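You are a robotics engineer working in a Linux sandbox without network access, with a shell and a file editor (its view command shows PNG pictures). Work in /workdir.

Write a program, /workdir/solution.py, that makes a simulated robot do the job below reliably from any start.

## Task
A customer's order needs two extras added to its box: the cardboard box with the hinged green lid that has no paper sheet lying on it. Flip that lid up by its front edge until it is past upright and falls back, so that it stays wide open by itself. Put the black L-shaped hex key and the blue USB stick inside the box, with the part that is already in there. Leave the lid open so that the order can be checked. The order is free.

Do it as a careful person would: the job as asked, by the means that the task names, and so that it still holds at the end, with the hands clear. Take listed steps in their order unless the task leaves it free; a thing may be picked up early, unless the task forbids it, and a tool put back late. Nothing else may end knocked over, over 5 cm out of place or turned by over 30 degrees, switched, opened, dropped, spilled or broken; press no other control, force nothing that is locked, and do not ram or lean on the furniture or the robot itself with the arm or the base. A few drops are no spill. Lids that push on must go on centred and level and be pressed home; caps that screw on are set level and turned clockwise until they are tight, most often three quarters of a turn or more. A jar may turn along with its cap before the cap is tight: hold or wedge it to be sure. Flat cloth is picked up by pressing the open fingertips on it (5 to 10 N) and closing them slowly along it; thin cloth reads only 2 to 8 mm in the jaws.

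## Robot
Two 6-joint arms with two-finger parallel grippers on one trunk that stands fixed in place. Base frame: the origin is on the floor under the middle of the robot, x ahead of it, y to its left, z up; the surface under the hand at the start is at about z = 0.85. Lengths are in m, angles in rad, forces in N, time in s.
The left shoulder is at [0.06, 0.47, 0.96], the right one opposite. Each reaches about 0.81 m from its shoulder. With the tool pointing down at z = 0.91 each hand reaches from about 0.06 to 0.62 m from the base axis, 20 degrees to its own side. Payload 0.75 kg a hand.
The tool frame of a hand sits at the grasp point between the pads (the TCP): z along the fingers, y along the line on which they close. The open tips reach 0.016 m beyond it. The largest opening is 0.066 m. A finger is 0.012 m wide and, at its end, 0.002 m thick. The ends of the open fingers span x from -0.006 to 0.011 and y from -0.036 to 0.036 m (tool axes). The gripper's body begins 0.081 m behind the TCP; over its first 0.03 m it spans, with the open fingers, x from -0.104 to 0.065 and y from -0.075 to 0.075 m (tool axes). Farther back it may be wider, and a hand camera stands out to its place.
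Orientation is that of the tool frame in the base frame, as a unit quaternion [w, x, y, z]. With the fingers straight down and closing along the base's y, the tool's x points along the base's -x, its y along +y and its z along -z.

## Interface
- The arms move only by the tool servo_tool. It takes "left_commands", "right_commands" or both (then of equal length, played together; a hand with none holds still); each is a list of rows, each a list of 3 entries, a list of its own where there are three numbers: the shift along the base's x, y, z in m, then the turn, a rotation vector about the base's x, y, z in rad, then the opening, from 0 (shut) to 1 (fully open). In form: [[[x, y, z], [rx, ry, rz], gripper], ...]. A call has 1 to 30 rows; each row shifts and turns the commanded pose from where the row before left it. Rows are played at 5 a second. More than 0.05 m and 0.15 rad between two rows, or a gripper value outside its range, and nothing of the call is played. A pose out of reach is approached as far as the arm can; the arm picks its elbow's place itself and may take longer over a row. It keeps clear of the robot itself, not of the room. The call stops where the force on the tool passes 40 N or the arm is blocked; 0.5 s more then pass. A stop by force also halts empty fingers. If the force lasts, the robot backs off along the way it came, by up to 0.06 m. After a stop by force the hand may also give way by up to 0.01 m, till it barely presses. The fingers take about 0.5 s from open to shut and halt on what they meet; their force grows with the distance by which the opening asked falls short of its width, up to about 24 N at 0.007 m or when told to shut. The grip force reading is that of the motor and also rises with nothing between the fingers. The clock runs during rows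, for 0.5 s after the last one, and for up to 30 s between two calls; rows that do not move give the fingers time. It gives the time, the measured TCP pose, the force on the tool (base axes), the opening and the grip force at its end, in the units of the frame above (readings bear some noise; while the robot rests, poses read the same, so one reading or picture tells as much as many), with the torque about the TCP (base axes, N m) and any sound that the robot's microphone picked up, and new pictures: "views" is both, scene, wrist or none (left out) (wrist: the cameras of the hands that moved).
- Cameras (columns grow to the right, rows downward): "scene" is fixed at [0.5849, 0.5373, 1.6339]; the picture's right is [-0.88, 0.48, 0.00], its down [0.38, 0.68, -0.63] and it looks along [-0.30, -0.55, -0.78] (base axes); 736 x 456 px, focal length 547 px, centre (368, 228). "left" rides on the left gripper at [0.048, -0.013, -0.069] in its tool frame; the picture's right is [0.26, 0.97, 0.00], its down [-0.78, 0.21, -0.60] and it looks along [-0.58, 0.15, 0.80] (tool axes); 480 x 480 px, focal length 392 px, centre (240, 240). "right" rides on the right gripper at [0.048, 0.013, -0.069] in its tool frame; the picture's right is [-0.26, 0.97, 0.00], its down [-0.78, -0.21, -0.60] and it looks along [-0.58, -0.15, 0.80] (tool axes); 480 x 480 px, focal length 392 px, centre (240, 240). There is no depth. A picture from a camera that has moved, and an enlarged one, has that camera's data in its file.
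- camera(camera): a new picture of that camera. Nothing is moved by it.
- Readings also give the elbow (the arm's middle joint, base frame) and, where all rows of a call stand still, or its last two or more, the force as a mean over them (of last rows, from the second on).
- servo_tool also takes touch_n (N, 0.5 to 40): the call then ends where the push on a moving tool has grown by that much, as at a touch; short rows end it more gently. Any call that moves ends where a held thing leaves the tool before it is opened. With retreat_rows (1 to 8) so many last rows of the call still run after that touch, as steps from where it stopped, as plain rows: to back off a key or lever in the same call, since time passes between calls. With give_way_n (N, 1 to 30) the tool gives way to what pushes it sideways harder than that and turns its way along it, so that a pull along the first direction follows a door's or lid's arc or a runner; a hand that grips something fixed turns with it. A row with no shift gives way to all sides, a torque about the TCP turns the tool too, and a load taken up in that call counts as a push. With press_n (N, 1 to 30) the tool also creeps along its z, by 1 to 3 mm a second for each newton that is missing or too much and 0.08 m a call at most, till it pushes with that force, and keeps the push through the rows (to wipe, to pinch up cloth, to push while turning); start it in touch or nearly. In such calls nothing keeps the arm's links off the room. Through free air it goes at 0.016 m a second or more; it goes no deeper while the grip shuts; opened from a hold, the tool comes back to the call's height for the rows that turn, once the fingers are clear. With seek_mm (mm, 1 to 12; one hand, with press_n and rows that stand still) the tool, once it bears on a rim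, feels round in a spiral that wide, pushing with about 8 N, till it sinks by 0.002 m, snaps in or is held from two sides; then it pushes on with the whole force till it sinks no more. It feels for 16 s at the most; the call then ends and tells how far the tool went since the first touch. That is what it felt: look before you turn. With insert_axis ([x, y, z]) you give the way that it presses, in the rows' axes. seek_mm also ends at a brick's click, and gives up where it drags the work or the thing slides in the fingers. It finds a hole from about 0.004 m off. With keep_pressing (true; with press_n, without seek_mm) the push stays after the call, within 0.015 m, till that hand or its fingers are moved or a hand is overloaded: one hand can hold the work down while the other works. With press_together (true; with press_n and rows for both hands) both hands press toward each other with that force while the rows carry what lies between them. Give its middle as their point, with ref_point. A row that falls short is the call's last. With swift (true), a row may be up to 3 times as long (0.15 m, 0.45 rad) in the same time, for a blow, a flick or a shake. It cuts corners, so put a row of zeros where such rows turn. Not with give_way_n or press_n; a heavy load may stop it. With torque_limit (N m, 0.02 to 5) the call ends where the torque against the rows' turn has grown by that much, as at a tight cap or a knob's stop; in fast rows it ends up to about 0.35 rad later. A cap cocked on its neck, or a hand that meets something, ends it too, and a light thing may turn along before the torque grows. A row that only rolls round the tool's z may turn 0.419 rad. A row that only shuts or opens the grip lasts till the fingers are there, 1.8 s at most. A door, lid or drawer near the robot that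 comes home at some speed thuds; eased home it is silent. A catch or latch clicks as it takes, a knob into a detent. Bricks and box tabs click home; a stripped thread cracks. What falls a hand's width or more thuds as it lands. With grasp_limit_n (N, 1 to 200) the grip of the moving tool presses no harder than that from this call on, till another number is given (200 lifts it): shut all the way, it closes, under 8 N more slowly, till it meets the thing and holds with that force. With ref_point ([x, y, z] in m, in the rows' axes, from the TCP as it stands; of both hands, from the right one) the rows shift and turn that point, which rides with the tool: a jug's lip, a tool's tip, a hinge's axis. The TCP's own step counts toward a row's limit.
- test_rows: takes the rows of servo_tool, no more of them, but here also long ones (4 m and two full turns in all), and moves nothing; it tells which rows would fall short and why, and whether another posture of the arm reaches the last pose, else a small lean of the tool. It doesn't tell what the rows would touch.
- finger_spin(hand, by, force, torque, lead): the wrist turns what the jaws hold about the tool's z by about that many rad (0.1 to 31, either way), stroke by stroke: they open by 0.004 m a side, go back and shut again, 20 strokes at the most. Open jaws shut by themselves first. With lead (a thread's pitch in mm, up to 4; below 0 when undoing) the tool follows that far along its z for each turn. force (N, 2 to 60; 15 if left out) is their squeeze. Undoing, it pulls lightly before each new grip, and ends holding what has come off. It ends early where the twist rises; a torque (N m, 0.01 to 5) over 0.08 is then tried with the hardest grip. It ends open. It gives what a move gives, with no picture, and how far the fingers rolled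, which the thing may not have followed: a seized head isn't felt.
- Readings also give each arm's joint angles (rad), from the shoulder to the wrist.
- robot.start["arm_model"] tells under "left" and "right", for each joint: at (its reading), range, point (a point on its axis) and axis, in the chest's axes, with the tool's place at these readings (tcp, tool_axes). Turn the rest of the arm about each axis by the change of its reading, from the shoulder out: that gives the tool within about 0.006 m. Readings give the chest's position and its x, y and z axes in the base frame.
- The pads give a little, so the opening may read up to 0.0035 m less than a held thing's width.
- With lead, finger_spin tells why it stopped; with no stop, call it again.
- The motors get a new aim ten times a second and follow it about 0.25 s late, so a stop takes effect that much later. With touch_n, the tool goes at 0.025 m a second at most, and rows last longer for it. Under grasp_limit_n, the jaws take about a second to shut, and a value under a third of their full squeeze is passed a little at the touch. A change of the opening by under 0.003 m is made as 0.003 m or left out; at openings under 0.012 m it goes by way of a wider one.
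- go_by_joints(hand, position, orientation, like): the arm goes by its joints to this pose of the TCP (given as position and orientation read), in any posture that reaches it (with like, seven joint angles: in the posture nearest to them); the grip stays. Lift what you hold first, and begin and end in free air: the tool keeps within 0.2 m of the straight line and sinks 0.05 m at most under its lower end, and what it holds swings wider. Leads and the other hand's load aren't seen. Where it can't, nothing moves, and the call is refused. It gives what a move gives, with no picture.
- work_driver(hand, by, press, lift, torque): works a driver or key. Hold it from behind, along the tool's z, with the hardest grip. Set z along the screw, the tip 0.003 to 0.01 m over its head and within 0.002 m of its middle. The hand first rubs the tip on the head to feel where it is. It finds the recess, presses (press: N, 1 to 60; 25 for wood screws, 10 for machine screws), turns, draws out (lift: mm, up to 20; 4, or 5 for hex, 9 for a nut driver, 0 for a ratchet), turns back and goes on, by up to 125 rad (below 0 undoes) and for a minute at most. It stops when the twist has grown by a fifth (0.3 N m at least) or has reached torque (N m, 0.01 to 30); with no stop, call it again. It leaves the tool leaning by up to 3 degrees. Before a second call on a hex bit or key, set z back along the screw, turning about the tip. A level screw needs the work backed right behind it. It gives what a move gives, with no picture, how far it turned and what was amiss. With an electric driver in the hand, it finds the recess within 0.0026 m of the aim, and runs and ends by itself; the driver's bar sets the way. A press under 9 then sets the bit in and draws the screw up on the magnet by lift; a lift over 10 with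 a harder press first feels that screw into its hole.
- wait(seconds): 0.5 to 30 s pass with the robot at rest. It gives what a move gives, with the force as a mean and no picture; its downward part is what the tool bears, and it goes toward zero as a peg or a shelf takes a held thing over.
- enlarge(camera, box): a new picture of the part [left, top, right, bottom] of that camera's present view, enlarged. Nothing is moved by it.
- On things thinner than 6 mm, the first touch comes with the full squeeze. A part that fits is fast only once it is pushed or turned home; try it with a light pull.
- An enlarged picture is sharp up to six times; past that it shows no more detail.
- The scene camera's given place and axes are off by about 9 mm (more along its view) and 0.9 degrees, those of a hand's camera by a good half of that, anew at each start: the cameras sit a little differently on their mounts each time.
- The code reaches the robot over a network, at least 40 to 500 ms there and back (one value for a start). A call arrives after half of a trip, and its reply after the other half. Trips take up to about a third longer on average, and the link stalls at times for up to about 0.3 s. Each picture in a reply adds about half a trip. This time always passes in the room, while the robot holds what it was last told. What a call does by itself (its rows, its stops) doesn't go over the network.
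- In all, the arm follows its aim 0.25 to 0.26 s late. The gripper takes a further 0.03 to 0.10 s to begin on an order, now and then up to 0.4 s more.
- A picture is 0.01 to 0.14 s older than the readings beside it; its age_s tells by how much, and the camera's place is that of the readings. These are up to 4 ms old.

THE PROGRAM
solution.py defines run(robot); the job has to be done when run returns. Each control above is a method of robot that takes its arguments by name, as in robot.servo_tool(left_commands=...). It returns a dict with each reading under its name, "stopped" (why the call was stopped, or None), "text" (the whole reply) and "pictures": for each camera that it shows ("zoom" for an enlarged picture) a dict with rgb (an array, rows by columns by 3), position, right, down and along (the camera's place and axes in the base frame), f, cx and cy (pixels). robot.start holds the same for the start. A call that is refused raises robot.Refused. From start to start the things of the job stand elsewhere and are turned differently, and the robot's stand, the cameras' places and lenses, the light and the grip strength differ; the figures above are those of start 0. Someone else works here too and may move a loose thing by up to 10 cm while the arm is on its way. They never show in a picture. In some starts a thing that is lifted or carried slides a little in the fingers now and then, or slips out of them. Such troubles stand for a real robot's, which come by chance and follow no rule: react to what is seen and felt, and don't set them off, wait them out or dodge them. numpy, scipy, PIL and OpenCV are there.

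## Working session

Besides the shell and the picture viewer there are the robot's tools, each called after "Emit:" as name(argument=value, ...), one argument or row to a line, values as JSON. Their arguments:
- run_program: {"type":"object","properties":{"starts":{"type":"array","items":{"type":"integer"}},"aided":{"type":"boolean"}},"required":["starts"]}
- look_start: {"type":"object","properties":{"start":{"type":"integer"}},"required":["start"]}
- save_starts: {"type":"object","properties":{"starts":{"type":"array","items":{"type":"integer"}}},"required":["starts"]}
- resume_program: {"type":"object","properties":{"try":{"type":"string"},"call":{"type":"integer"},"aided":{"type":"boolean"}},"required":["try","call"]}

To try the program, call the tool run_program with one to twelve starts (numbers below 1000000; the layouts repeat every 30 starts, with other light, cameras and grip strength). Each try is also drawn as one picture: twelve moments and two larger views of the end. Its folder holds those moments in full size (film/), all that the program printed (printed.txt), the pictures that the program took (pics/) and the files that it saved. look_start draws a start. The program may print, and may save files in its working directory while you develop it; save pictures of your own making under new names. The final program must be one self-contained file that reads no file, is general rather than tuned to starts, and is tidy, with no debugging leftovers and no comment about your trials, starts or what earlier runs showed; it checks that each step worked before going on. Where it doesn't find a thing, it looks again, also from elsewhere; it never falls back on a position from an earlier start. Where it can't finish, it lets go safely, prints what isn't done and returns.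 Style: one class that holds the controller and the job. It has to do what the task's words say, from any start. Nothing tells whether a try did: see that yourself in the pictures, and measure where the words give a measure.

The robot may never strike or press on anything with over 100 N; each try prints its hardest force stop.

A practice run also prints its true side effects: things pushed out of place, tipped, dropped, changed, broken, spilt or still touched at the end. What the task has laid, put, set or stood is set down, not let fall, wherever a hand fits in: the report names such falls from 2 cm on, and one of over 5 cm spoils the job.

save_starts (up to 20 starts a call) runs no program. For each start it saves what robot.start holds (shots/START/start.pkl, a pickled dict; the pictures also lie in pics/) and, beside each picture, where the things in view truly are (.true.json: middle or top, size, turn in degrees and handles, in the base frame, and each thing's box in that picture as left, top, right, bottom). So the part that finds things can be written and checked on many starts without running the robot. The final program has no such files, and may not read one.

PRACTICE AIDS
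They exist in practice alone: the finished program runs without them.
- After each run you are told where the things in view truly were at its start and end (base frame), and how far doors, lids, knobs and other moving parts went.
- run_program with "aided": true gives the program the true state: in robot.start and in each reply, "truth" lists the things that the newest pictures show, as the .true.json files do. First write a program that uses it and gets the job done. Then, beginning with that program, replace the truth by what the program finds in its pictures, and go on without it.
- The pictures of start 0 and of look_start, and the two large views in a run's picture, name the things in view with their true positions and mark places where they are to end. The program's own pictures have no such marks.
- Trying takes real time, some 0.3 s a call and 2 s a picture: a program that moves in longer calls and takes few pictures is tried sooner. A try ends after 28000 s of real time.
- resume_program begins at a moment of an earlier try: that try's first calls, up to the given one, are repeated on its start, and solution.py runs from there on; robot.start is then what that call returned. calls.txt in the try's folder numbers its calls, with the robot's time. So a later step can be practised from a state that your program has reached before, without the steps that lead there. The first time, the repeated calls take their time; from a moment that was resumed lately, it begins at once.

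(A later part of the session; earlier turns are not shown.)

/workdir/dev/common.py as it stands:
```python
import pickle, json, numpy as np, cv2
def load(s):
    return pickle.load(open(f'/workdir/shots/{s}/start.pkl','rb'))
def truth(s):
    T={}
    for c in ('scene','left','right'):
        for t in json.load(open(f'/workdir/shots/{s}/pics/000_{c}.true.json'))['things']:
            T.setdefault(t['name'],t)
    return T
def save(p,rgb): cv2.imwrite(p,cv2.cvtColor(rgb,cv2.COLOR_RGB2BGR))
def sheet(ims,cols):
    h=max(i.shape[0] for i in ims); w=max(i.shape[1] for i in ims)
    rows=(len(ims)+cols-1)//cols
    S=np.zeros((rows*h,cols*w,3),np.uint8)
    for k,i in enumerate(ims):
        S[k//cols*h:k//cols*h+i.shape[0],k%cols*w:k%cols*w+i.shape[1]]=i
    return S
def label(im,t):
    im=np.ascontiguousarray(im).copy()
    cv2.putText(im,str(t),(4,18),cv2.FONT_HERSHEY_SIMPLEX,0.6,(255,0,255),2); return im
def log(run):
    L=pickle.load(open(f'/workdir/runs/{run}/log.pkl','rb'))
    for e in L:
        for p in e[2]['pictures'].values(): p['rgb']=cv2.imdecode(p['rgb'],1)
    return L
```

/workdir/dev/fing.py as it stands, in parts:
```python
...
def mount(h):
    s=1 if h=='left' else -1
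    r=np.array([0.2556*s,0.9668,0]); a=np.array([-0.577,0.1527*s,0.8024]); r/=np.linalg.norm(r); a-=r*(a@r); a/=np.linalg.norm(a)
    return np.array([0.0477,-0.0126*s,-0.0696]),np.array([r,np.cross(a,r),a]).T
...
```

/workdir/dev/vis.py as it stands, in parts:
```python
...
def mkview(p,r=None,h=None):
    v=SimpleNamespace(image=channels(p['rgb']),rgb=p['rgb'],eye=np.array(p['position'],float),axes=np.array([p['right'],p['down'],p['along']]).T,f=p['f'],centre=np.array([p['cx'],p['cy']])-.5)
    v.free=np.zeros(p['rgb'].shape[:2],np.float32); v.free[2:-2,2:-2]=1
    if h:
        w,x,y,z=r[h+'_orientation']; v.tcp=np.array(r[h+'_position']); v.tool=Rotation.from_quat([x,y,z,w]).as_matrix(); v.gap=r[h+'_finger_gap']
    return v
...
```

View /workdir/v/a.png

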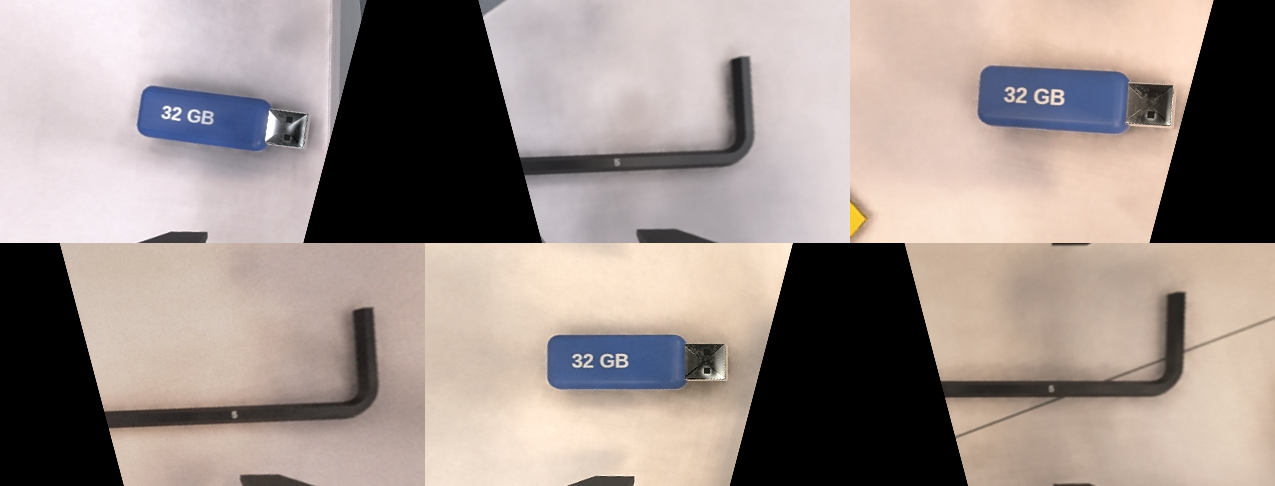

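```bash
cd /workdir/dev; cat > p1.py <<'E'
"""Flip the green lid of the box open and lay the hex key and the USB stick inside."""
from types import SimpleNamespace

import cv2
import numpy as np
from scipy.optimize import least_squares
from scipy.spatial.transform import Rotation

HANDS = ("left", "right")
SIDE = {"left": 1, "right": -1}
UP = np.array([0.0, 0.0, 1.0])
DOWN = np.diag([-1.0, 1.0, -1.0])
PLAY = np.array([2, 14, 7, 2.5, 3.5, 3]) * 1e-3  # how far each joint trails its aim
FULL_GAP = 0.066
TIP = np.array([0.0047, 0.0, 0.016])  # middle of the fingers' ends, tool axes
HOOK = np.array([-0.0003, 0.0, 0.016])  # the edge of their ends that leads when they lean

TABLE = 0.85
BOX_X, BOX_Y, BOX_Z = 0.0555, 0.084, 0.061  # half depth, half width, height
LID = 2 * BOX_X
FLAP = 0.015
PART_TOP = 0.038  # the part in the box, above the table
WIDE_OPEN = np.radians(165)

DARK, GREEN, BLUE, TAN = range(4)  # colour channels of a view


def turn(vector):
    return Rotation.from_rotvec(vector).as_matrix()


def angle_axis(matrix):
    return Rotation.from_matrix(matrix).as_rotvec()


def about_z(yaw):
    return turn([0, 0, yaw])


def facing(yaw=0.0, pitch=0.0):
    """Tool axes for fingers that point down and lean forward, in the direction yaw, by pitch."""
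    return about_z(yaw) @ turn([0, -pitch, 0]) @ DOWN


def outline(corners, height):
    """The edges of a level polygon. Every edge has the thing on its left."""
    points = np.array([[x, y, height] for x, y in corners])
    return np.stack([points, np.roll(points, -1, axis=0)], axis=1)


def rectangle(half_x, half_y, height):
    return outline([(-half_x, -half_y), (half_x, -half_y), (half_x, half_y), (-half_x, half_y)], height)


KEY_EDGES = outline([(-0.057, -0.0027), (0.038, -0.0027), (0.038, 0.0333), (0.0326, 0.0333),
                     (0.0326, 0.0027), (-0.057, 0.0027)], 0.0025)
RIM_EDGES = rectangle(BOX_X, BOX_Y, BOX_Z)
WALL_EDGES = np.array([[[-BOX_X, BOX_Y, BOX_Z], [-BOX_X, BOX_Y, 0]],
                       [[-BOX_X, BOX_Y, 0], [-BOX_X, -BOX_Y, 0]],
                       [[-BOX_X, -BOX_Y, 0], [-BOX_X, -BOX_Y, BOX_Z]]])

# forms: the outline, lying either way up; channel and contrast: what sets it off; grid, inside and
# outside: where the search samples it; width: of its thickest part; yaws: the turns to try.
SHUT_BOX = SimpleNamespace(
    name="shut box", forms=[RIM_EDGES], channel=GREEN, contrast=0.08, grid=0.004, inside=0.012,
    outside=0.012, width=LID, yaws=np.radians(np.arange(-48, 49, 6)))
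OPEN_BOX = SimpleNamespace(
    name="open box", forms=[RIM_EDGES], channel=DARK, contrast=0.12, grid=0.003, inside=0.007,
    outside=0.009, width=LID, yaws=np.radians(np.arange(-48, 49, 4)))
KEY = SimpleNamespace(
    name="hex key", forms=[KEY_EDGES, KEY_EDGES[:, ::-1] * [1, -1, 1]], channel=DARK, contrast=0.2,
    grid=0.002, inside=0.0027, outside=0.007, width=0.006, yaws=np.radians(np.arange(0, 360, 4)))
STICK = SimpleNamespace(
    name="USB stick", forms=[rectangle(0.023, 0.0093, 0.0055)], channel=BLUE, contrast=0.15,
    grid=0.0015, inside=0.004, outside=0.005, width=0.02, yaws=np.radians(np.arange(0, 180, 6)))


class GiveUp(Exception):
    """A step of the job cannot be done."""


class Job:
    """Controller and job: arm model and motion, seeing, the lid, the two extras."""

E
cat > p3.py <<'E'
    # ------------------------------------------------------------------ seeing

    def view(self, picture, hand=None):
        """A picture as colour channels, with its camera and the part that the fingers leave free."""
        rgb = cv2.GaussianBlur(picture["rgb"].astype(np.float32), (0, 0), 0.7)
        light = rgb.sum(axis=2)
        white = np.median(rgb[light >= np.percentile(light, 75)], axis=0)
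        r, g, b = np.moveaxis(rgb / np.maximum(white, 1), 2, 0)
        dark = -0.5 * np.log((r + g + b) / 3 + 0.2)
        green = (g - r - 2 * np.maximum(b - g, 0)) / (g + r + 0.2)
        blue = 1.5 * (b - g - 0.3 * np.abs(g - r)) / (b + g + 0.2)
        tan = 2 * (r - b) / (r + b + 0.3)
        view = SimpleNamespace(
            image=np.dstack([dark, np.maximum(green, 0), np.maximum(blue, 0), tan]).astype(np.float32),
            free=np.pad(np.ones(np.subtract(light.shape, 4), np.float32), 2),
            eye=np.array(picture["position"], float),
            axes=np.array([picture["right"], picture["down"], picture["along"]], float).T,
            f=picture["f"], centre=np.array([picture["cx"], picture["cy"]]) - 0.5, hand=hand)
        view.tcp = view.eye
        if hand:
            view.tcp, view.tool = self.pose(hand)
            view.gap = self.gap(hand)
            if view.gap > FULL_GAP - 0.002:
                self.calibrate(view)
            edges = self.finger_lines(view, self.mount[hand])
            view.eye = view.eye + view.tool @ self.mount[hand]
            view.axes = view.axes @ turn(self.mount[hand][:0].tolist() or [0, 0, 0])
            for end, inner, outer in (edges[:3], edges[3:, ::-1]):
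                far = [outer[0] + 12 * (outer[1] - outer[0]), inner[1] + 12 * (inner[0] - inner[1])]
                shape = np.int32([end[0], end[1], outer[0], far[0], far[1]])
                cv2.fillPoly(view.free, [shape], 0)
                cv2.polylines(view.free, [shape], True, 0, 12)
        return view

    def look(self, camera):
        picture = self.robot.camera(camera=camera)["pictures"][camera]
        return self.view(picture, camera if camera in HANDS else None)

    @staticmethod
    def pixels(view, points):
        seen = (points - view.eye) @ view.axes
        return view.centre + view.f * seen[..., :2] / np.maximum(seen[..., 2:], 1e-3)

    @staticmethod
    def sample(image, pixels):
        pixels = pixels.astype(np.float32)
        return cv2.remap(image, pixels[..., 0], pixels[..., 1], cv2.INTER_LINEAR)

    def finger_lines(self, view, shift):
        """Where the end, inner and outer edge of each finger show if the camera is off by shift."""
        half = view.gap / 2 + 0.0003
        near, far = np.array([0.0098, half, 0.016]), np.array([-0.0003, half, 0.016])
        outer = near + [0, 0.0013, 0]
        finger = np.array([[far, near], [far + [-0.0109, 0.0027, -0.035], far],
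                           [outer, outer + [0.0053, 0.0102, -0.025]]])
        both = np.concatenate([finger * [1, -1, 1], finger[:, ::-1]])
        return self.pixels(view, (both - shift) @ view.tool.T + view.tcp)

    def calibrate(self, view):
        """Find the camera's place on its mount from the open fingers, which stay dark in every view."""
        hand = view.hand
        if self.calibrated[hand]:
            return
        self.fingers[hand] = np.minimum(self.fingers.get(hand, np.inf), view.image[..., :1])
        steady = SimpleNamespace(**{**vars(view), "image": np.repeat(self.fingers[hand], 2, axis=2)})
        shift, strength = self.align(steady, lambda x: self.finger_lines(view, x), [[DARK]] * 6,
                                     np.zeros(3), [0.004, 0.003, 0.006], (50, 20, 8, 4))
        if np.sort(strength)[1] > 0.3:
            self.mount[hand] = shift
            self.calibrated[hand] = strength.min() > 0.55

    def find_edge(self, view, line, channels, reach):
        """The straight edge within reach of line whose left is highest in one of the channels."""
        a, b = line
        length = np.linalg.norm(b - a)
        points = a + np.linspace(0.06, 0.94, int(np.clip(length / 3, 8, 60)))[:, None] * (b - a)
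        seen = self.sample(view.free, points[None])[0] > 0.99
        if length < 4 or seen.sum() < 5:
            return None
        left = np.array([b[1] - a[1], a[0] - b[0]]) / length
        points = points[seen]
        step = max(reach / 14, 0.25)
        count, half = int(np.ceil(reach / step)), max(1.5, step) * left
        grid = points[:, None] + np.arange(-count, count + 1)[:, None] * step * left
        rise = self.sample(view.image, grid + half) - self.sample(view.image, grid - half)
        rise = np.tanh(rise[..., channels].max(axis=2) / 0.15) * (self.sample(view.free, grid) > 0.99)
        run = np.linalg.norm(points - points[0], axis=1)
        first, last = np.mgrid[:2 * count + 1, :2 * count + 1].reshape(2, -1)
        slight = np.abs(first - last) * step <= max(1, 0.2 * run[-1])
        first, last = first[slight], last[slight]
        columns = np.rint(first[:, None] + (last - first)[:, None] * run / run[-1]).astype(int)
        score = rise[np.arange(len(points)), columns].mean(axis=1)
        best = np.argmax(score * (1 - 0.15 * ((first - count) ** 2 + (last - count) ** 2) / count ** 2))
        return np.array([grid[0, first[best]], grid[-1, last[best]]]), max(score[best], 0), seen.mean() * length

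    def align(self, view, lines, channels, guess, spread, reaches):
        """Fit the values that lines() takes to the view's edges; also gives how well each edge shows."""
        offset = np.zeros(len(guess))
        strength = np.zeros(len(channels))
        for reach in reaches:
            found = [self.find_edge(view, line, wanted, reach)
                     for line, wanted in zip(lines(guess + offset * spread), channels)]
            strength = np.array([edge[1] if edge else 0.0 for edge in found])
            used = np.flatnonzero(strength)
            if not len(used):
                break
            ends = np.array([found[k][0] for k in used])
            weight = np.array([min(found[k][1] / 0.4, 1) * min(found[k][2] / 60, 2) ** 0.5 for k in used])
            soft = max(reach / 3, 1.5)

            def errors(values):
                model = lines(guess + values * spread)[used]
                along, off = model[:, 1] - model[:, 0], ends - model[:, :1]
                miss = off[..., 0] * along[:, 1:] - off[..., 1] * along[:, :1]
                miss /= np.linalg.norm(along, axis=1)[:, None] * soft
                miss = np.sign(miss) * np.sqrt(np.log1p(miss ** 2)) * soft / max(1, reach / 8)
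                return np.r_[(weight[:, None] * miss).ravel(), values]

            offset = least_squares(errors, offset, max_nfev=30).x
        return guess + offset * spread, strength

    def search(self, view, thing, near=(0.42, 0.0), within=(0.27, 0.6)):
        """The likeliest places of a thing on the table, best first, from the view seen from above."""
        grid = thing.grid
        rim = int((np.abs(thing.forms[0][..., :2]).max() * 1.5 + thing.outside) / grid) + 2
        xs, ys = (near[k] + grid * np.arange(-int(within[k] / grid) - rim, int(within[k] / grid) + rim + 1)
                  for k in (0, 1))
        plane = np.stack(np.meshgrid(xs, ys, [TABLE + thing.forms[0][0, 0, 2]], indexing="ij"), axis=-1)
        pixels = self.pixels(view, plane[:, :, 0])
        free = self.sample(view.free, pixels) > 0.99
        image = self.sample(np.ascontiguousarray(view.image[..., thing.channel]), pixels) * free
        high = cv2.dilate(image, np.ones((3, 3), np.uint8))
        low = cv2.erode(image, np.ones((int(1.5 * thing.width / grid) // 2 * 2 + 5,) * 2, np.uint8))
        likely = cv2.dilate(image, np.ones((int(thing.width / grid / 2) // 2 * 2 + 1,) * 2, np.uint8)) - low
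        likely = (likely > 0.7 * thing.contrast) & free
        seeds = np.flatnonzero(np.pad(likely[rim:-rim, rim:-rim], rim))
        best, choice = np.zeros(len(seeds)), np.zeros((len(seeds), 2), int)
        for f, edges in enumerate(thing.forms):
            inner, outer, share = [], [], []
            for a, b in edges[..., :2]:
                length = np.linalg.norm(b - a)
                left = np.array([a[1] - b[1], b[0] - a[0]]) / length
                steps = np.linspace(0.2, 0.8, 5) if length > 0.01 else [0.5]
                slack = 0 if length > 0.01 else 0.004
                for t in steps:
                    inner.append(a + t * (b - a) + (thing.inside + slack) * left)
                    outer.append(a + t * (b - a) - (thing.outside + slack) * left)
                    share.append(1 / len(steps) / len(edges))
            for y, yaw in enumerate(thing.yaws):
                cells = np.rint(np.array([inner, outer]) @ about_z(yaw)[:2, :2].T / grid).astype(int)
                inside, outside = seeds[:, None] + (cells @ [len(ys), 1])[:, None]
                rise = np.clip((high.take(inside) - image.take(outside)) / thing.contrast, -0.3, 1.1)
                score = np.where(free.take(inside) & free.take(outside), rise, 0.35) @ share
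                choice[score > best] = f, y
                best = np.maximum(best, score)
        spots, places = plane.reshape(-1, 3)[seeds] * [1, 1, 0] + TABLE * UP, []
        while len(places) < 3 and best.max(initial=0) > 0:
            k = np.argmax(best)
            places.append(SimpleNamespace(at=spots[k], yaw=thing.yaws[choice[k, 1]],
                                          edges=thing.forms[choice[k, 0]], score=best[k]))
            best[np.linalg.norm(spots - spots[k], axis=1) < max(0.05, thing.width)] = 0
        return places

    def fit(self, view, thing, place, reaches=(24, 10, 4)):
        """Refine a place. A hand's true tilt is fitted with it, so that it is right as seen from the TCP."""
        edges, channels = place.edges, [[thing.channel]] * len(place.edges)
        if thing is SHUT_BOX:
            channels = [[GREEN, DARK]] * 4
            if ((view.eye - place.at) @ about_z(place.yaw))[0] < -BOX_X - 0.04:
                edges, channels = np.concatenate([edges, WALL_EDGES]), channels + [[DARK]] * 3

        def lines(x):
            points = edges @ about_z(x[3]).T + x[:3]
            return self.pixels(view, (points - view.tcp) @ turn([x[4], x[5], 0]) + view.tcp)

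        spread = [0.04, 0.04, 0.012, 0.3, 0.05, 0.05] if view.hand else [0.04, 0.04, 0.003, 0.3, 1e-4, 1e-4]
        guess = np.r_[place.at, place.yaw, getattr(place, "tilt", np.zeros(3))[:2]]
        x, strength = self.align(view, lines, channels, guess, spread, reaches)
        return SimpleNamespace(at=x[:3], yaw=x[3], tilt=np.r_[x[4:], 0], edges=place.edges,
                               score=place.score, strength=strength[:len(place.edges)])

E
cat > off.py <<'E'
from common import *
import sys
src=open('p1.py').read()+open('p3.py').read()
exec(src)
np.set_printoptions(precision=1,suppress=True,linewidth=200)
class Off(Job):
    def __init__(s): s.mount={h:np.zeros(3) for h in HANDS}; s.calibrated={h:False for h in HANDS}; s.fingers={}
    def pose(s,h):
        w,x,y,z=s.state[h+'_orientation']; return np.array(s.state[h+'_position']),Rotation.from_quat([x,y,z,w]).as_matrix()
    def gap(s,h): return s.state[h+'_finger_gap']
    def v(s,r,c):
        s.state=r; v=s.view(r['pictures'][c],c if c in HANDS else None); v.rgb=r['pictures'][c]['rgb']; return v
def show(j,v,*places,extra=None):
    im=(v.rgb*(0.6+0.4*v.free[...,None])).astype(np.uint8)
    for p in places:
        E=p.edges if extra is None else np.concatenate([p.edges,extra])
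        P=E@about_z(p.yaw).T+p.at; P=(P-v.tcp)@turn(getattr(p,'tilt',np.zeros(3)))+v.tcp
        for a,b in j.pixels(v,P): cv2.line(im,tuple(np.int32(a*4)),tuple(np.int32(b*4)),(255,0,0),1,cv2.LINE_AA,2)
    return im
def true_at(T,thing):
    if thing is KEY: o=T['hex key']; return np.array(o['centre'])+about_z(np.radians(o['yaw']))@[.0095,-.0153,0]
    if thing is STICK: o=T['usb stick']; return np.array(o['centre'])+about_z(np.radians(o['yaw']))@[-.0065,0,0]
    return np.array(T['large stock box']['centre'])
E
cat > a.py <<'E'
from off import *
import time
for s in range(40):
    j=Off(); v=j.v(load(s),'scene'); T=truth(s); out=f'{s:2d}'
    for th in(SHUT_BOX,KEY,STICK):
        t=time.time(); P=j.search(v,th); t=time.time()-t
        try: e=[np.linalg.norm((p.at-true_at(T,th))[:2])*1e3 for p in P]
        except KeyError: e=[-1]*3
        out+=' | '+' '.join(f'{p.score:.2f}({x:3.0f})' for p,x in zip(P[:2],e))+f' {t:.1f}s'
    print(out)
E
python a.py
```

```text
 0 | 0.83( 29) 0.25(123) 0.0s | 1.10( 26) 1.07(542) 0.8s | 1.10( 21) 1.07(330) 0.1s
 1 | 1.10( 16) 0.49(100) 0.0s | 1.10( 16) 1.09(520) 1.1s | 1.10( 18) 0.74(254) 0.1s
 2 | 1.10( 19) 0.48(102) 0.0s | 1.10(  9) 0.80(225) 0.5s | 1.10( 11) 0.64(197) 0.0s
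 3 | 1.10( 11) 0.51(102) 0.0s | 1.10(  4) 1.10(492) 1.0s | 1.10(  9) 0.80(209) 0.1s
 4 | 1.10( 24) 0.51(113) 0.0s | 1.10( 14) 0.96(449) 0.3s | 1.10( 15) 0.77(161) 0.0s
 5 | 0.29( 34) 0.10(106) 0.0s | 1.10( 20) 0.92(371) 0.7s | 1.10( 22) 0.83(514) 0.1s
 6 | 1.10( 16) 0.42(108) 0.0s | 1.10( 14) 1.05(440) 0.9s | 1.10(  4) 0.73(254) 0.1s
 7 | 1.10( 11) 0.48(102) 0.0s | 1.10(  4) 1.08(469) 1.0s | 1.10( 10) 0.87(543) 0.1s
 8 | 1.10( 26) 0.48( 92) 0.0s | 1.10( 11) 1.08(453) 0.8s | 1.10( 23) 0.78(135) 0.1s
 9 | 1.10(  4) 0.44(113) 0.0s | 1.10( 16) 0.92( 67) 0.3s | 1.10(  9) 0.78(136) 0.0s
10 | 1.10( 24) 0.34( 97) 0.0s | 1.10( 26) 1.09(360) 1.0s | 1.10( 24) 0.97(381) 0.0s
11 | 1.10( 32) 0.32(113) 0.0s | 1.10( 31) 1.07(458) 1.1s | 1.10( 31) 0.97(544) 0.1s
12 | 1.10( 16) 0.54(107) 0.0s | 1.10( 14) 1.10(476) 1.0s | 1.10(  9) 0.74(169) 0.1s
13 | 1.10( 33) 0.53( 82) 0.0s | 1.10( 20) 0.92(517) 0.5s | 1.10( 19) 0.79(155) 0.0s
14 | 1.04( 20) 0.28( 96) 0.0s | 1.10( 13) 0.94(255) 0.9s | 1.10(  9) 0.99(335) 0.0s
15 | 1.10( 13) 0.34(109) 0.0s | 1.10(  2) 0.90(247) 0.5s | 1.10(  2) 0.41(438) 0.0s
16 | 1.10( 23) 0.49( 96) 0.0s | 1.10(  7) 1.06(532) 0.6s | 1.10(  4) 0.73(251) 0.1s
17 | 1.10( 38) 0.48( 75) 0.0s | 1.10( 23) 1.10(520) 0.8s | 1.10( 23) 0.79(381) 0.1s
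18 | 1.10( 20) 0.39( 95) 0.0s | 1.10(  8) 0.90(424) 1.2s | 1.04(399) 0.92(243) 0.1s
19 | 0.90( 36) 0.14(131) 0.0s | 0.94(326) 0.89(337) 0.9s | 1.10( 19) 0.97(460) 0.1s
20 | 0.57( 14) 0.25(400) 0.0s | 1.10( 17) 0.98(380) 1.5s | 1.10( 16) 0.98(405) 0.1s
21 | 1.10( 16) 0.47(112) 0.0s | 1.10(  9) 0.88(400) 0.8s | 1.09(527) 1.09( 21) 0.0s
22 | 1.10( 27) 0.45(101) 0.0s | 0.93( 13) 0.90( 46) 1.1s | 1.09( 11) 1.00(414) 0.1s
23 | 1.10( 17) 0.40(105) 0.0s | 1.10(  5) 0.96(436) 1.3s | 1.10(  4) 1.02(390) 0.1s
24 | 1.10( 17) 0.42(101) 0.0s | 1.10(  8) 0.96(315) 1.0s | 1.10(  6) 0.89(459) 0.0s
25 | 1.10( 11) 0.49(101) 0.0s | 1.10(  7) 1.10(553) 0.8s | 1.10(  3) 0.79(128) 0.0s
26 | 1.10( 18) 0.42( 94) 0.0s | 1.10( 13) 1.06(526) 0.7s | 1.10( 27) 1.05(542) 0.0s
27 | 1.10( 29) 0.38( 86) 0.0s | 1.10( 18) 0.97(571) 0.8s | 1.06( 19) 0.97(423) 0.0s
28 | 1.10( 20) 0.43( 99) 0.0s | 1.10( 17) 0.95(237) 0.5s | 1.10(  8) 0.97(404) 0.0s
29 | 0.76( 10) 0.24(105) 0.0s | 1.10( 24) 0.88(309) 0.7s | 1.10( 15) 0.98(480) 0.1s
30 | 0.89( 14) 0.26( 97) 0.0s | 1.10( 15) 1.00(541) 1.6s | 1.10( 15) 0.97(363) 0.1s
31 | 1.10(  2) 0.40(114) 0.0s | 1.10( 10) 1.07(508) 1.2s | 1.10( 11) 0.91(576) 0.1s
32 | 1.10( 26) 0.48( 88) 0.0s | 1.10( 24) 1.07(430) 0.6s | 1.10( 21) 0.75(218) 0.0s
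33 | 1.10( 24) 0.49(110) 0.0s | 1.10( 16) 0.98(481) 0.8s | 1.09( 12) 1.02(402) 0.0s
34 | 1.10( 31) 0.48(103) 0.0s | 1.10( 24) 0.82(264) 0.4s | 1.10( 22) 0.0s
35 | 1.10( 17) 0.51( 97) 0.0s | 1.10(  5) 1.09(464) 0.6s | 1.10( 10) 0.74(224) 0.0s
36 | 1.01(  0) 0.33(115) 0.0s | 1.10( 11) 1.06(439) 0.9s | 1.10(  8) 0.91(578) 0.1s
37 | 1.05( 29) 0.26(108) 0.0s | 1.10( 12) 1.10(431) 1.1s | 1.10( 16) 0.95(548) 0.1s
38 | 1.10( 18) 0.51( 94) 0.0s | 1.10(  5) 1.09(446) 0.7s | 1.10(  5) 0.78(152) 0.1s
39 | 0.57( 30) 0.25(446) 0.0s | 1.04( 35) 1.02(341) 1.2s | 1.10( 31) 0.97(474) 0.1s
```

```bash
cd /workdir/dev; python - <<'E'
s=open('p3.py').read()
a=s.index('    def search('); b=s.index('    def fit(')
s=s[:a]+'''    def search(self, view, thing, near=(0.39, 0.0), within=(0.21, 0.55)):
        """The likeliest places of a thing on the table, best first, from the view seen from above."""
        grid = thing.grid
        rim = int((np.abs(thing.forms[0][..., :2]).max() * 1.5 + thing.outside) / grid) + 2
        xs, ys = (near[k] + grid * np.arange(-int(within[k] / grid) - rim, int(within[k] / grid) + rim + 1)
                  for k in (0, 1))
        plane = np.stack(np.meshgrid(xs, ys, [TABLE + thing.forms[0][0, 0, 2]], indexing="ij"), axis=-1)
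        pixels = self.pixels(view, plane[:, :, 0])
        free = self.sample(view.free, pixels) > 0.99
        top = self.sample(view.image, pixels) * free[..., None]
        image = np.ascontiguousarray(top[..., thing.channel])
        high = cv2.dilate(image, np.ones((3, 3), np.uint8)) if thing is KEY else image
        low = image + (np.maximum(top[..., DARK] - 0.12, 0) if thing in (KEY, STICK) else 0)
        size = int(thing.width / grid / 2) // 2 * 2 + 1
        likely = cv2.dilate(image, np.ones((size, size), np.uint8)) - cv2.erode(low, np.ones((3 * size + 4,) * 2, np.uint8))
        seeds = np.flatnonzero(np.pad(((likely > 0.5 * thing.contrast) & free)[rim:-rim, rim:-rim], rim))
        best, choice = np.zeros(len(seeds)), np.zeros((len(seeds), 2), int)
        for f, edges in enumerate(thing.forms):
            a, b = edges[:, :1, :2], edges[:, 1:, :2]
            length = np.linalg.norm(b - a, axis=2, keepdims=True)
            left, short = (b - a)[..., ::-1] * [-1, 1] / length, length < 0.01
            points = a + (b - a) * np.where(short, 0.5, np.linspace(0.2, 0.8, 4)[:, None])
            probes = np.array([points + (thing.inside + 0.004 * short) * left,
                               points - (thing.outside + 0.002 * short) * left])
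            for y, yaw in enumerate(thing.yaws):
                cells = np.rint(probes @ about_z(yaw)[:2, :2].T / grid).astype(int) @ [len(ys), 1]
                inside, outside = cells[..., None] + seeds
                rise = np.tanh((high.take(inside) - low.take(outside)) / thing.contrast)
                shown = np.where(free.take(inside) & free.take(outside), rise, 0.35).mean(axis=1)
                score = 0.75 * shown.mean(axis=0) + 0.25 * shown.min(axis=0)
                choice[score > best] = f, y
                best = np.maximum(best, score)
        spots, places = plane.reshape(-1, 3)[seeds] * [1, 1, 0] + TABLE * UP, []
        while len(places) < 3 and best.max(initial=0) > 0:
            k = np.argmax(best)
            places.append(SimpleNamespace(at=spots[k], yaw=thing.yaws[choice[k, 1]],
                                          edges=thing.forms[choice[k, 0]], score=best[k]))
            best[np.linalg.norm(spots - spots[k], axis=1) < max(0.05, thing.width)] = 0
        return places

'''+s[b:]
open('p3.py','w').write(s)
s=open('p1.py').read()
s=s.replace('grid=0.0015, inside=0.004','grid=0.0015, inside=0.003')
open('p1.py','w').write(s)
E
python a.py
```

```text
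 0 | 0.57( 21) 0.18(132) 0.0s | 0.98( 26) 0.74(542) 0.5s | 0.86( 20) 0.41(331) 0.1s
 1 | 1.00( 19) 0.22(117) 0.0s | 0.98( 20) 0.77( 59) 0.5s | 0.76( 20) 0.34(557) 0.0s
 2 | 0.99(  4) 0.24(115) 0.0s | 0.97(  7) 0.53(162) 0.2s | 0.85( 11) 0.33(196) 0.0s
 3 | 0.99(  6) 0.25(110) 0.0s | 0.99(  7) 0.88(493) 0.5s | 0.86( 12) 0.0s
 4 | 1.00( 17) 0.35(121) 0.0s | 0.94( 12) 0.66(449) 0.4s | 0.87( 16) 0.30(180) 0.0s
 5 | 0.26( 22) 0.08(121) 0.0s | 0.97( 18) 0.61(416) 0.4s | 0.87( 22) 0.39(210) 0.0s
 6 | 0.99(  7) 0.22(106) 0.0s | 0.97( 11) 0.65(437) 0.6s | 0.84(  4) 0.1s
 7 | 0.99(  2) 0.21(112) 0.0s | 0.97(  3) 0.75(469) 0.6s | 0.83( 11) 0.46(548) 0.1s
 8 | 0.99( 15) 0.28(116) 0.0s | 0.97(  7) 0.61(452) 0.5s | 0.88( 23) 0.1s
 9 | 0.99( 16) 0.26(116) 0.0s | 0.98( 24) 0.64(534) 0.3s | 0.85( 12) 0.46(139) 0.0s
10 | 0.94( 32) 0.18(103) 0.0s | 0.98( 28) 0.84(300) 0.7s | 0.84( 26) 0.30(379) 0.0s
11 | 0.92( 22) 0.18(114) 0.0s | 0.99( 27) 0.72(229) 0.6s | 0.71( 28) 0.35(539) 0.0s
12 | 1.00(  6) 0.28(120) 0.0s | 0.99( 15) 0.79(478) 0.7s | 0.79( 12) 0.0s
13 | 0.99( 15) 0.20( 97) 0.0s | 0.94( 19) 0.64(562) 0.2s | 0.84( 17) 0.37(157) 0.0s
14 | 0.73( 15) 0.21(220) 0.0s | 0.94( 13) 0.65(256) 0.4s | 0.81(  8) 0.31(332) 0.0s
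15 | 0.95(  4) 0.20(109) 0.0s | 0.98(  5) 0.53(247) 0.4s | 0.83(  3) 0.22(432) 0.0s
16 | 1.00(  7) 0.28(107) 0.0s | 0.92(  5) 0.56(532) 0.6s | 0.88(  2) 0.1s
17 | 1.00( 26) 0.27( 87) 0.0s | 0.99( 19) 0.76(520) 0.4s | 0.75( 23) 0.47(386) 0.1s
18 | 0.94(  2) 0.14(115) 0.0s | 0.98(  3) 0.54(196) 0.7s | 0.52(397) 0.24( 11) 0.1s
19 | 0.66( 26) 0.09(131) 0.0s | 0.65(323) 0.60(337) 0.6s | 0.79( 19) 0.31(459) 0.0s
20 | 0.42( 16) 0.10(131) 0.0s | 0.98( 16) 0.50(150) 0.7s | 0.80( 17) 0.35(405) 0.1s
21 | 0.98( 12) 0.15(101) 0.0s | 0.99(  4) 0.61(512) 0.6s | 0.78( 20) 0.67(527) 0.1s
22 | 0.98( 11) 0.23(108) 0.0s | 0.60( 16) 0.51(249) 0.7s | 0.76( 10) 0.31(413) 0.1s
23 | 0.98( 11) 0.19(168) 0.0s | 0.98(  8) 0.54(198) 0.8s | 0.82(  3) 0.39(390) 0.1s
24 | 0.98(  4) 0.17(108) 0.0s | 0.95(  5) 0.69(324) 0.6s | 0.83(  1) 0.30(451) 0.0s
25 | 1.00(  6) 0.23(226) 0.0s | 0.99( 11) 0.84(553) 0.4s | 0.86(  7) 0.0s
26 | 1.00( 22) 0.26( 93) 0.0s | 0.98( 14) 0.69(254) 0.5s | 0.78( 26) 0.47(543) 0.1s
27 | 0.97( 18) 0.21(130) 0.0s | 0.97( 15) 0.55( 63) 0.8s | 0.74( 21) 0.37(424) 0.1s
28 | 0.96(  6) 0.29(112) 0.0s | 0.98( 10) 0.54(238) 0.5s | 0.84(  5) 0.31(401) 0.0s
29 | 0.51( 10) 0.22(214) 0.0s | 0.98( 21) 0.57(138) 0.3s | 0.88( 17) 0.36(482) 0.0s
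30 | 0.61( 12) 0.12(100) 0.0s | 0.99( 17) 0.52( 57) 0.9s | 0.85( 17) 0.34(364) 0.1s
31 | 0.98( 14) 0.20(608) 0.0s | 0.95( 13) 0.75( 68) 0.7s | 0.66( 13) 0.32(567) 0.1s
32 | 1.00( 18) 0.25(419) 0.0s | 0.98( 24) 0.62(429) 0.3s | 0.83( 21) 0.0s
33 | 1.00( 12) 0.24(115) 0.0s | 0.95( 12) 0.62(452) 0.4s | 0.80( 14) 0.40(403) 0.1s
34 | 0.99( 18) 0.26( 99) 0.0s | 0.97( 14) 0.66(261) 0.4s | 0.87( 18) 0.0s
35 | 1.00(  4) 0.27(110) 0.0s | 0.97(  4) 0.79(464) 0.5s | 0.89(  5) 0.1s
36 | 0.76(  7) 0.17(114) 0.0s | 0.93( 12) 0.56(407) 0.5s | 0.89(  7) 0.31(568) 0.1s
37 | 0.78( 22) 0.09(121) 0.0s | 0.98( 21) 0.78(430) 0.8s | 0.68( 21) 0.33(547) 0.1s
38 | 0.99(  4) 0.23(116) 0.0s | 0.97(  6) 0.62(444) 0.5s | 0.86(  8) 0.1s
39 | 0.37( 28) 0.11(101) 0.0s | 0.75(278) 0.66( 35) 0.9s | 0.85( 28) 0.38(474) 0.0s
```

```bash
cd /workdir/dev; sed -i '/view.axes = view.axes @ turn(self.mount/d' p3.py; cat > a.py <<'E'
from off import *
ims=[]
for run in('011_start5','011_start7','011_start20'):
    j=Off(); print(run); last=None
    for n,a,r,t in log(run):
        for h in r['pictures']:
            if h=='scene' or t=='shut': continue
            v=j.v(r,h)
            if n=='start' or t=='park': print('  ',t or n,h,j.mount[h]*1e3,j.calibrated[h]); continue
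            th=SHUT_BOX if t.startswith('box') else KEY if h=='left' else STICK
            T=true_at(r['truth'],th)
            if t=='box60': P=[last]
            else: P=j.search(v,th,T[:2],(.12,.12))
            if not P: print('  ',t,h,'none'); continue
            p=j.fit(v,th,P[0]); last=p; T[2]=.85
            print('  ',t,h,j.calibrated[h],[round(q.score,2) for q in P],'err',(p.at-T)*1e3,'yaw',np.degrees(p.yaw).round(1),'tilt',np.degrees(p.tilt[:2]),np.round(p.strength*10))
            if t in('box','box30','box60','above'): ims.append(label(cv2.resize(show(j,v,p,extra=WALL_EDGES if th is SHUT_BOX else None),None,fx=.6,fy=.6,interpolation=cv2.INTER_AREA),t))
save('/workdir/v/a.png',sheet(ims,6))
E
python a.py
```

```text
011_start5
   start right [ 3.4  0.3 -5.9] True
   start left [-1.9  0.2  6. ] False
   park right [ 3.4  0.3 -5.9] True
   survey right True [np.float64(0.89)] err [-10.7  -1.8 -13.1] yaw 167.2 tilt [-0.6 -1.4] [9. 8. 9. 8.]
   above right True [np.float64(0.92)] err [-4.4  0.8 -6.5] yaw 166.2 tilt [-0.2 -0.4] [9. 8. 8. 8.]
   near right True [np.float64(0.74)] err [-2.  -2.  -5.2] yaw 165.8 tilt [-0.3 -0.5] [8. 7. 8. 8.]
   half right True [np.float64(0.81)] err [-2.2 -2.1 -4.4] yaw 165.6 tilt [-0.8 -0.8] [9. 7. 8. 8.]
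   box right True [np.float64(0.56), np.float64(0.32), np.float64(0.2)] err [ 3.2 -6.1 -8.1] yaw -4.7 tilt [-0.5 -0.8] [ 8. 10.  0.  9.]
   park left [ 0.3 -2.7  0.3] True
   survey left True [np.float64(0.92), np.float64(0.55), np.float64(0.49)] err [ -4.8 -18.3   4.1] yaw 56.8 tilt [ 1.4 -0.9] [10.  9.  9. 10. 10.  9.]
   above left True [np.float64(0.71), np.float64(0.6), np.float64(0.37)] err [ -4.8 -12.2   0.1] yaw 57.7 tilt [-0.3 -0.9] [ 9.  8.  9.  9. 10.  0.]
   near left True [np.float64(0.74), np.float64(0.49), np.float64(0.45)] err [ -6.3 -10.6   2.1] yaw 58.3 tilt [-0.4  0.2] [ 9.  8. 10.  9. 10.  0.]
   half left True [np.float64(0.69), np.float64(0.6), np.float64(0.56)] err [-2.6 -5.5 -0.2] yaw 58.1 tilt [ 3.3 -2.7] [9. 8. 9. 8. 9. 0.]
   box left True [np.float64(0.8), np.float64(0.34), np.float64(0.3)] err [-6.3 -4.7  2.1] yaw -0.5 tilt [ 3.2 -2.8] [ 8. 10. 10.  8.]
   box30 left True [np.float64(0.63)] err [-8.3  1.3 -4.2] yaw 0.5 tilt [ 2.5 -2.8] [10.  9. 10.  9.]
   box60 left True [np.float64(0.63)] err [ -9.7  10.8 -10.2] yaw -1.2 tilt [ 0.4 -2.9] [0. 2. 7. 4.]
   box60 left True [np.float64(0.63)] err [-9.  10.7 -9.9] yaw -2.0 tilt [ 0.6 -1.7] [0. 5. 0. 3.]
   box60 left True [np.float64(0.63)] err [ 31.2  -3.7 -14.1] yaw 3.8 tilt [ 0.7 -2.5] [5. 4. 3. 5.]
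011_start7
   start right [-5.9 -0.1 15.6] False
   start left [4.3 0.5 2.7] False
   park right [-3.7  2.7  9.7] True
   survey right True [np.float64(0.77), np.float64(0.08)] err [-13.7  -9.2 -10.3] yaw 133.0 tilt [-1.9 -2.2] [9. 8. 9. 8.]
   above right True [np.float64(0.89)] err [-5.4  2.1 -5.4] yaw 131.7 tilt [-0.9 -0.9] [9. 8. 9. 8.]
   near right True [np.float64(0.75)] err [-2.7 -0.8 -2.8] yaw 131.2 tilt [-1.2 -2.4] [8. 8. 8. 7.]
   half right True [np.float64(0.71)] err [-2.7 -1.6 -2.7] yaw 131.1 tilt [-1.7 -1.3] [8. 8. 8. 7.]
   box right True [np.float64(0.56), np.float64(0.36), np.float64(0.18)] err [-19.2 -18.8 -33.9] yaw -1.6 tilt [-0.4  6.4] [ 4. 10.  0.  9.]
   park left [ 6.8 -2.1 -2.7] True
   survey left True [np.float64(0.99), np.float64(0.51), np.float64(0.46)] err [-8.5 -7.9 -1.9] yaw 315.7 tilt [-0.   0.3] [10.  9.  9. 10. 10.  9.]
   above left True [np.float64(0.75), np.float64(0.41), np.float64(0.38)] err [-4.3 -4.6  2.4] yaw 315.9 tilt [-0.7  0.8] [10.  9. 10.  9. 10.  0.]
   near left True [np.float64(0.75), np.float64(0.62), np.float64(0.54)] err [-4.1  0.1  2.8] yaw 316.3 tilt [1.3 1.1] [10.  9. 10.  9. 10.  0.]
   half left True [np.float64(0.69), np.float64(0.47), np.float64(0.44)] err [-4.5  0.7  3.2] yaw 316.4 tilt [1.6 1.1] [10.  9. 10.  9. 10.  0.]
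   box left True [np.float64(0.75), np.float64(0.52)] err [-3.9 -0.1  1.8] yaw 0.3 tilt [ 2.2 -1.9] [ 6. 10. 10.  8.]
   box30 left True [np.float64(0.72), np.float64(0.29), np.float64(0.27)] err [-5.3  2.  -1.4] yaw 0.7 tilt [ 2.1 -2.1] [10.  8. 10.  9.]
   box60 left True [np.float64(0.72)] err [-10.8   2.2  -9.4] yaw 1.9 tilt [0.7 1.7] [0. 3. 0. 3.]
   box60 left True [np.float64(0.72)] err [-10.9   2.2  -7.2] yaw -0.8 tilt [1.2 1.1] [0. 5. 0. 2.]
   box60 left True [np.float64(0.72)] err [10.8 45.  -6.5] yaw 14.2 tilt [ 0.5 -2. ] [2. 5. 0. 4.]
011_start20
   start right [-1.8 -1.8  5. ] False
   start left [0. 0. 0.] False
   park right [ 0.5  1.  -1.3] True
   survey right True [np.float64(0.91)] err [-1.3  6.7 -4.3] yaw 101.6 tilt [0.9 0.3] [9. 8. 9. 8.]
   above right True [np.float64(0.85)] err [-0.9 -0.2 -6. ] yaw 102.2 tilt [0.7 0.6] [9. 8. 9. 8.]
   near right True [np.float64(0.74)] err [-0.8 -0.7 -4.3] yaw 102.2 tilt [1.3 1.2] [9. 8. 9. 8.]
   half right True [np.float64(0.74)] err [-0.7 -1.1 -4.3] yaw 101.9 tilt [0.8 1. ] [8. 8. 9. 8.]
   box right True [np.float64(0.62), np.float64(0.36), np.float64(0.21)] err [-40.8  -7.6 -46.1] yaw -0.3 tilt [ 0.7 17.7] [ 3. 10.  0.  9.]
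   park left [-0.2  0.7 -5.3] True
   survey left True [np.float64(0.41), np.float64(0.4), np.float64(0.39)] err [-49.5 -51.9  -0.3] yaw 98.8 tilt [0.2 0.2] [1. 2. 0. 3. 1. 0.]
   above left True [np.float64(0.75), np.float64(0.52), np.float64(0.45)] err [-0.7  6.4 -2.5] yaw 340.2 tilt [-2.9  0.5] [10.  9. 10.  9. 10.  0.]
   near left True [np.float64(0.75), np.float64(0.63), np.float64(0.53)] err [-1.9  6.9 -0.6] yaw 340.0 tilt [-3.2  1.4] [ 9.  9. 10.  9. 10.  0.]
   half left True [np.float64(0.74), np.float64(0.66), np.float64(0.46)] err [-2.1  7.7 -0. ] yaw 340.0 tilt [-2.4  1.1] [ 9.  9. 10.  9.  9.  0.]
   box left True [np.float64(0.71), np.float64(0.39), np.float64(0.37)] err [ 7.9  9.3 -0.6] yaw 1.1 tilt [-3.   0.1] [ 8. 10. 10.  8.]
   box30 left True [np.float64(0.63), np.float64(0.45), np.float64(0.35)] err [-1.6 51.7 20.8] yaw -51.0 tilt [-3.1 -6.7] [1. 3. 6. 9.]
   box60 left True [np.float64(0.63)] err [-29.7   9.6   9.4] yaw -67.5 tilt [-7.4 -2.8] [2. 5. 1. 2.]
   box60 left True [np.float64(0.63)] err [-30.9   3.3  11.2] yaw -79.2 tilt [-14.2  -2.6] [1. 0. 3. 5.]
   box60 left True [np.float64(0.63)] err [-28.9   4.4  14.5] yaw -65.0 tilt [-19.6  -1.8] [3. 0. 7. 0.]
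```

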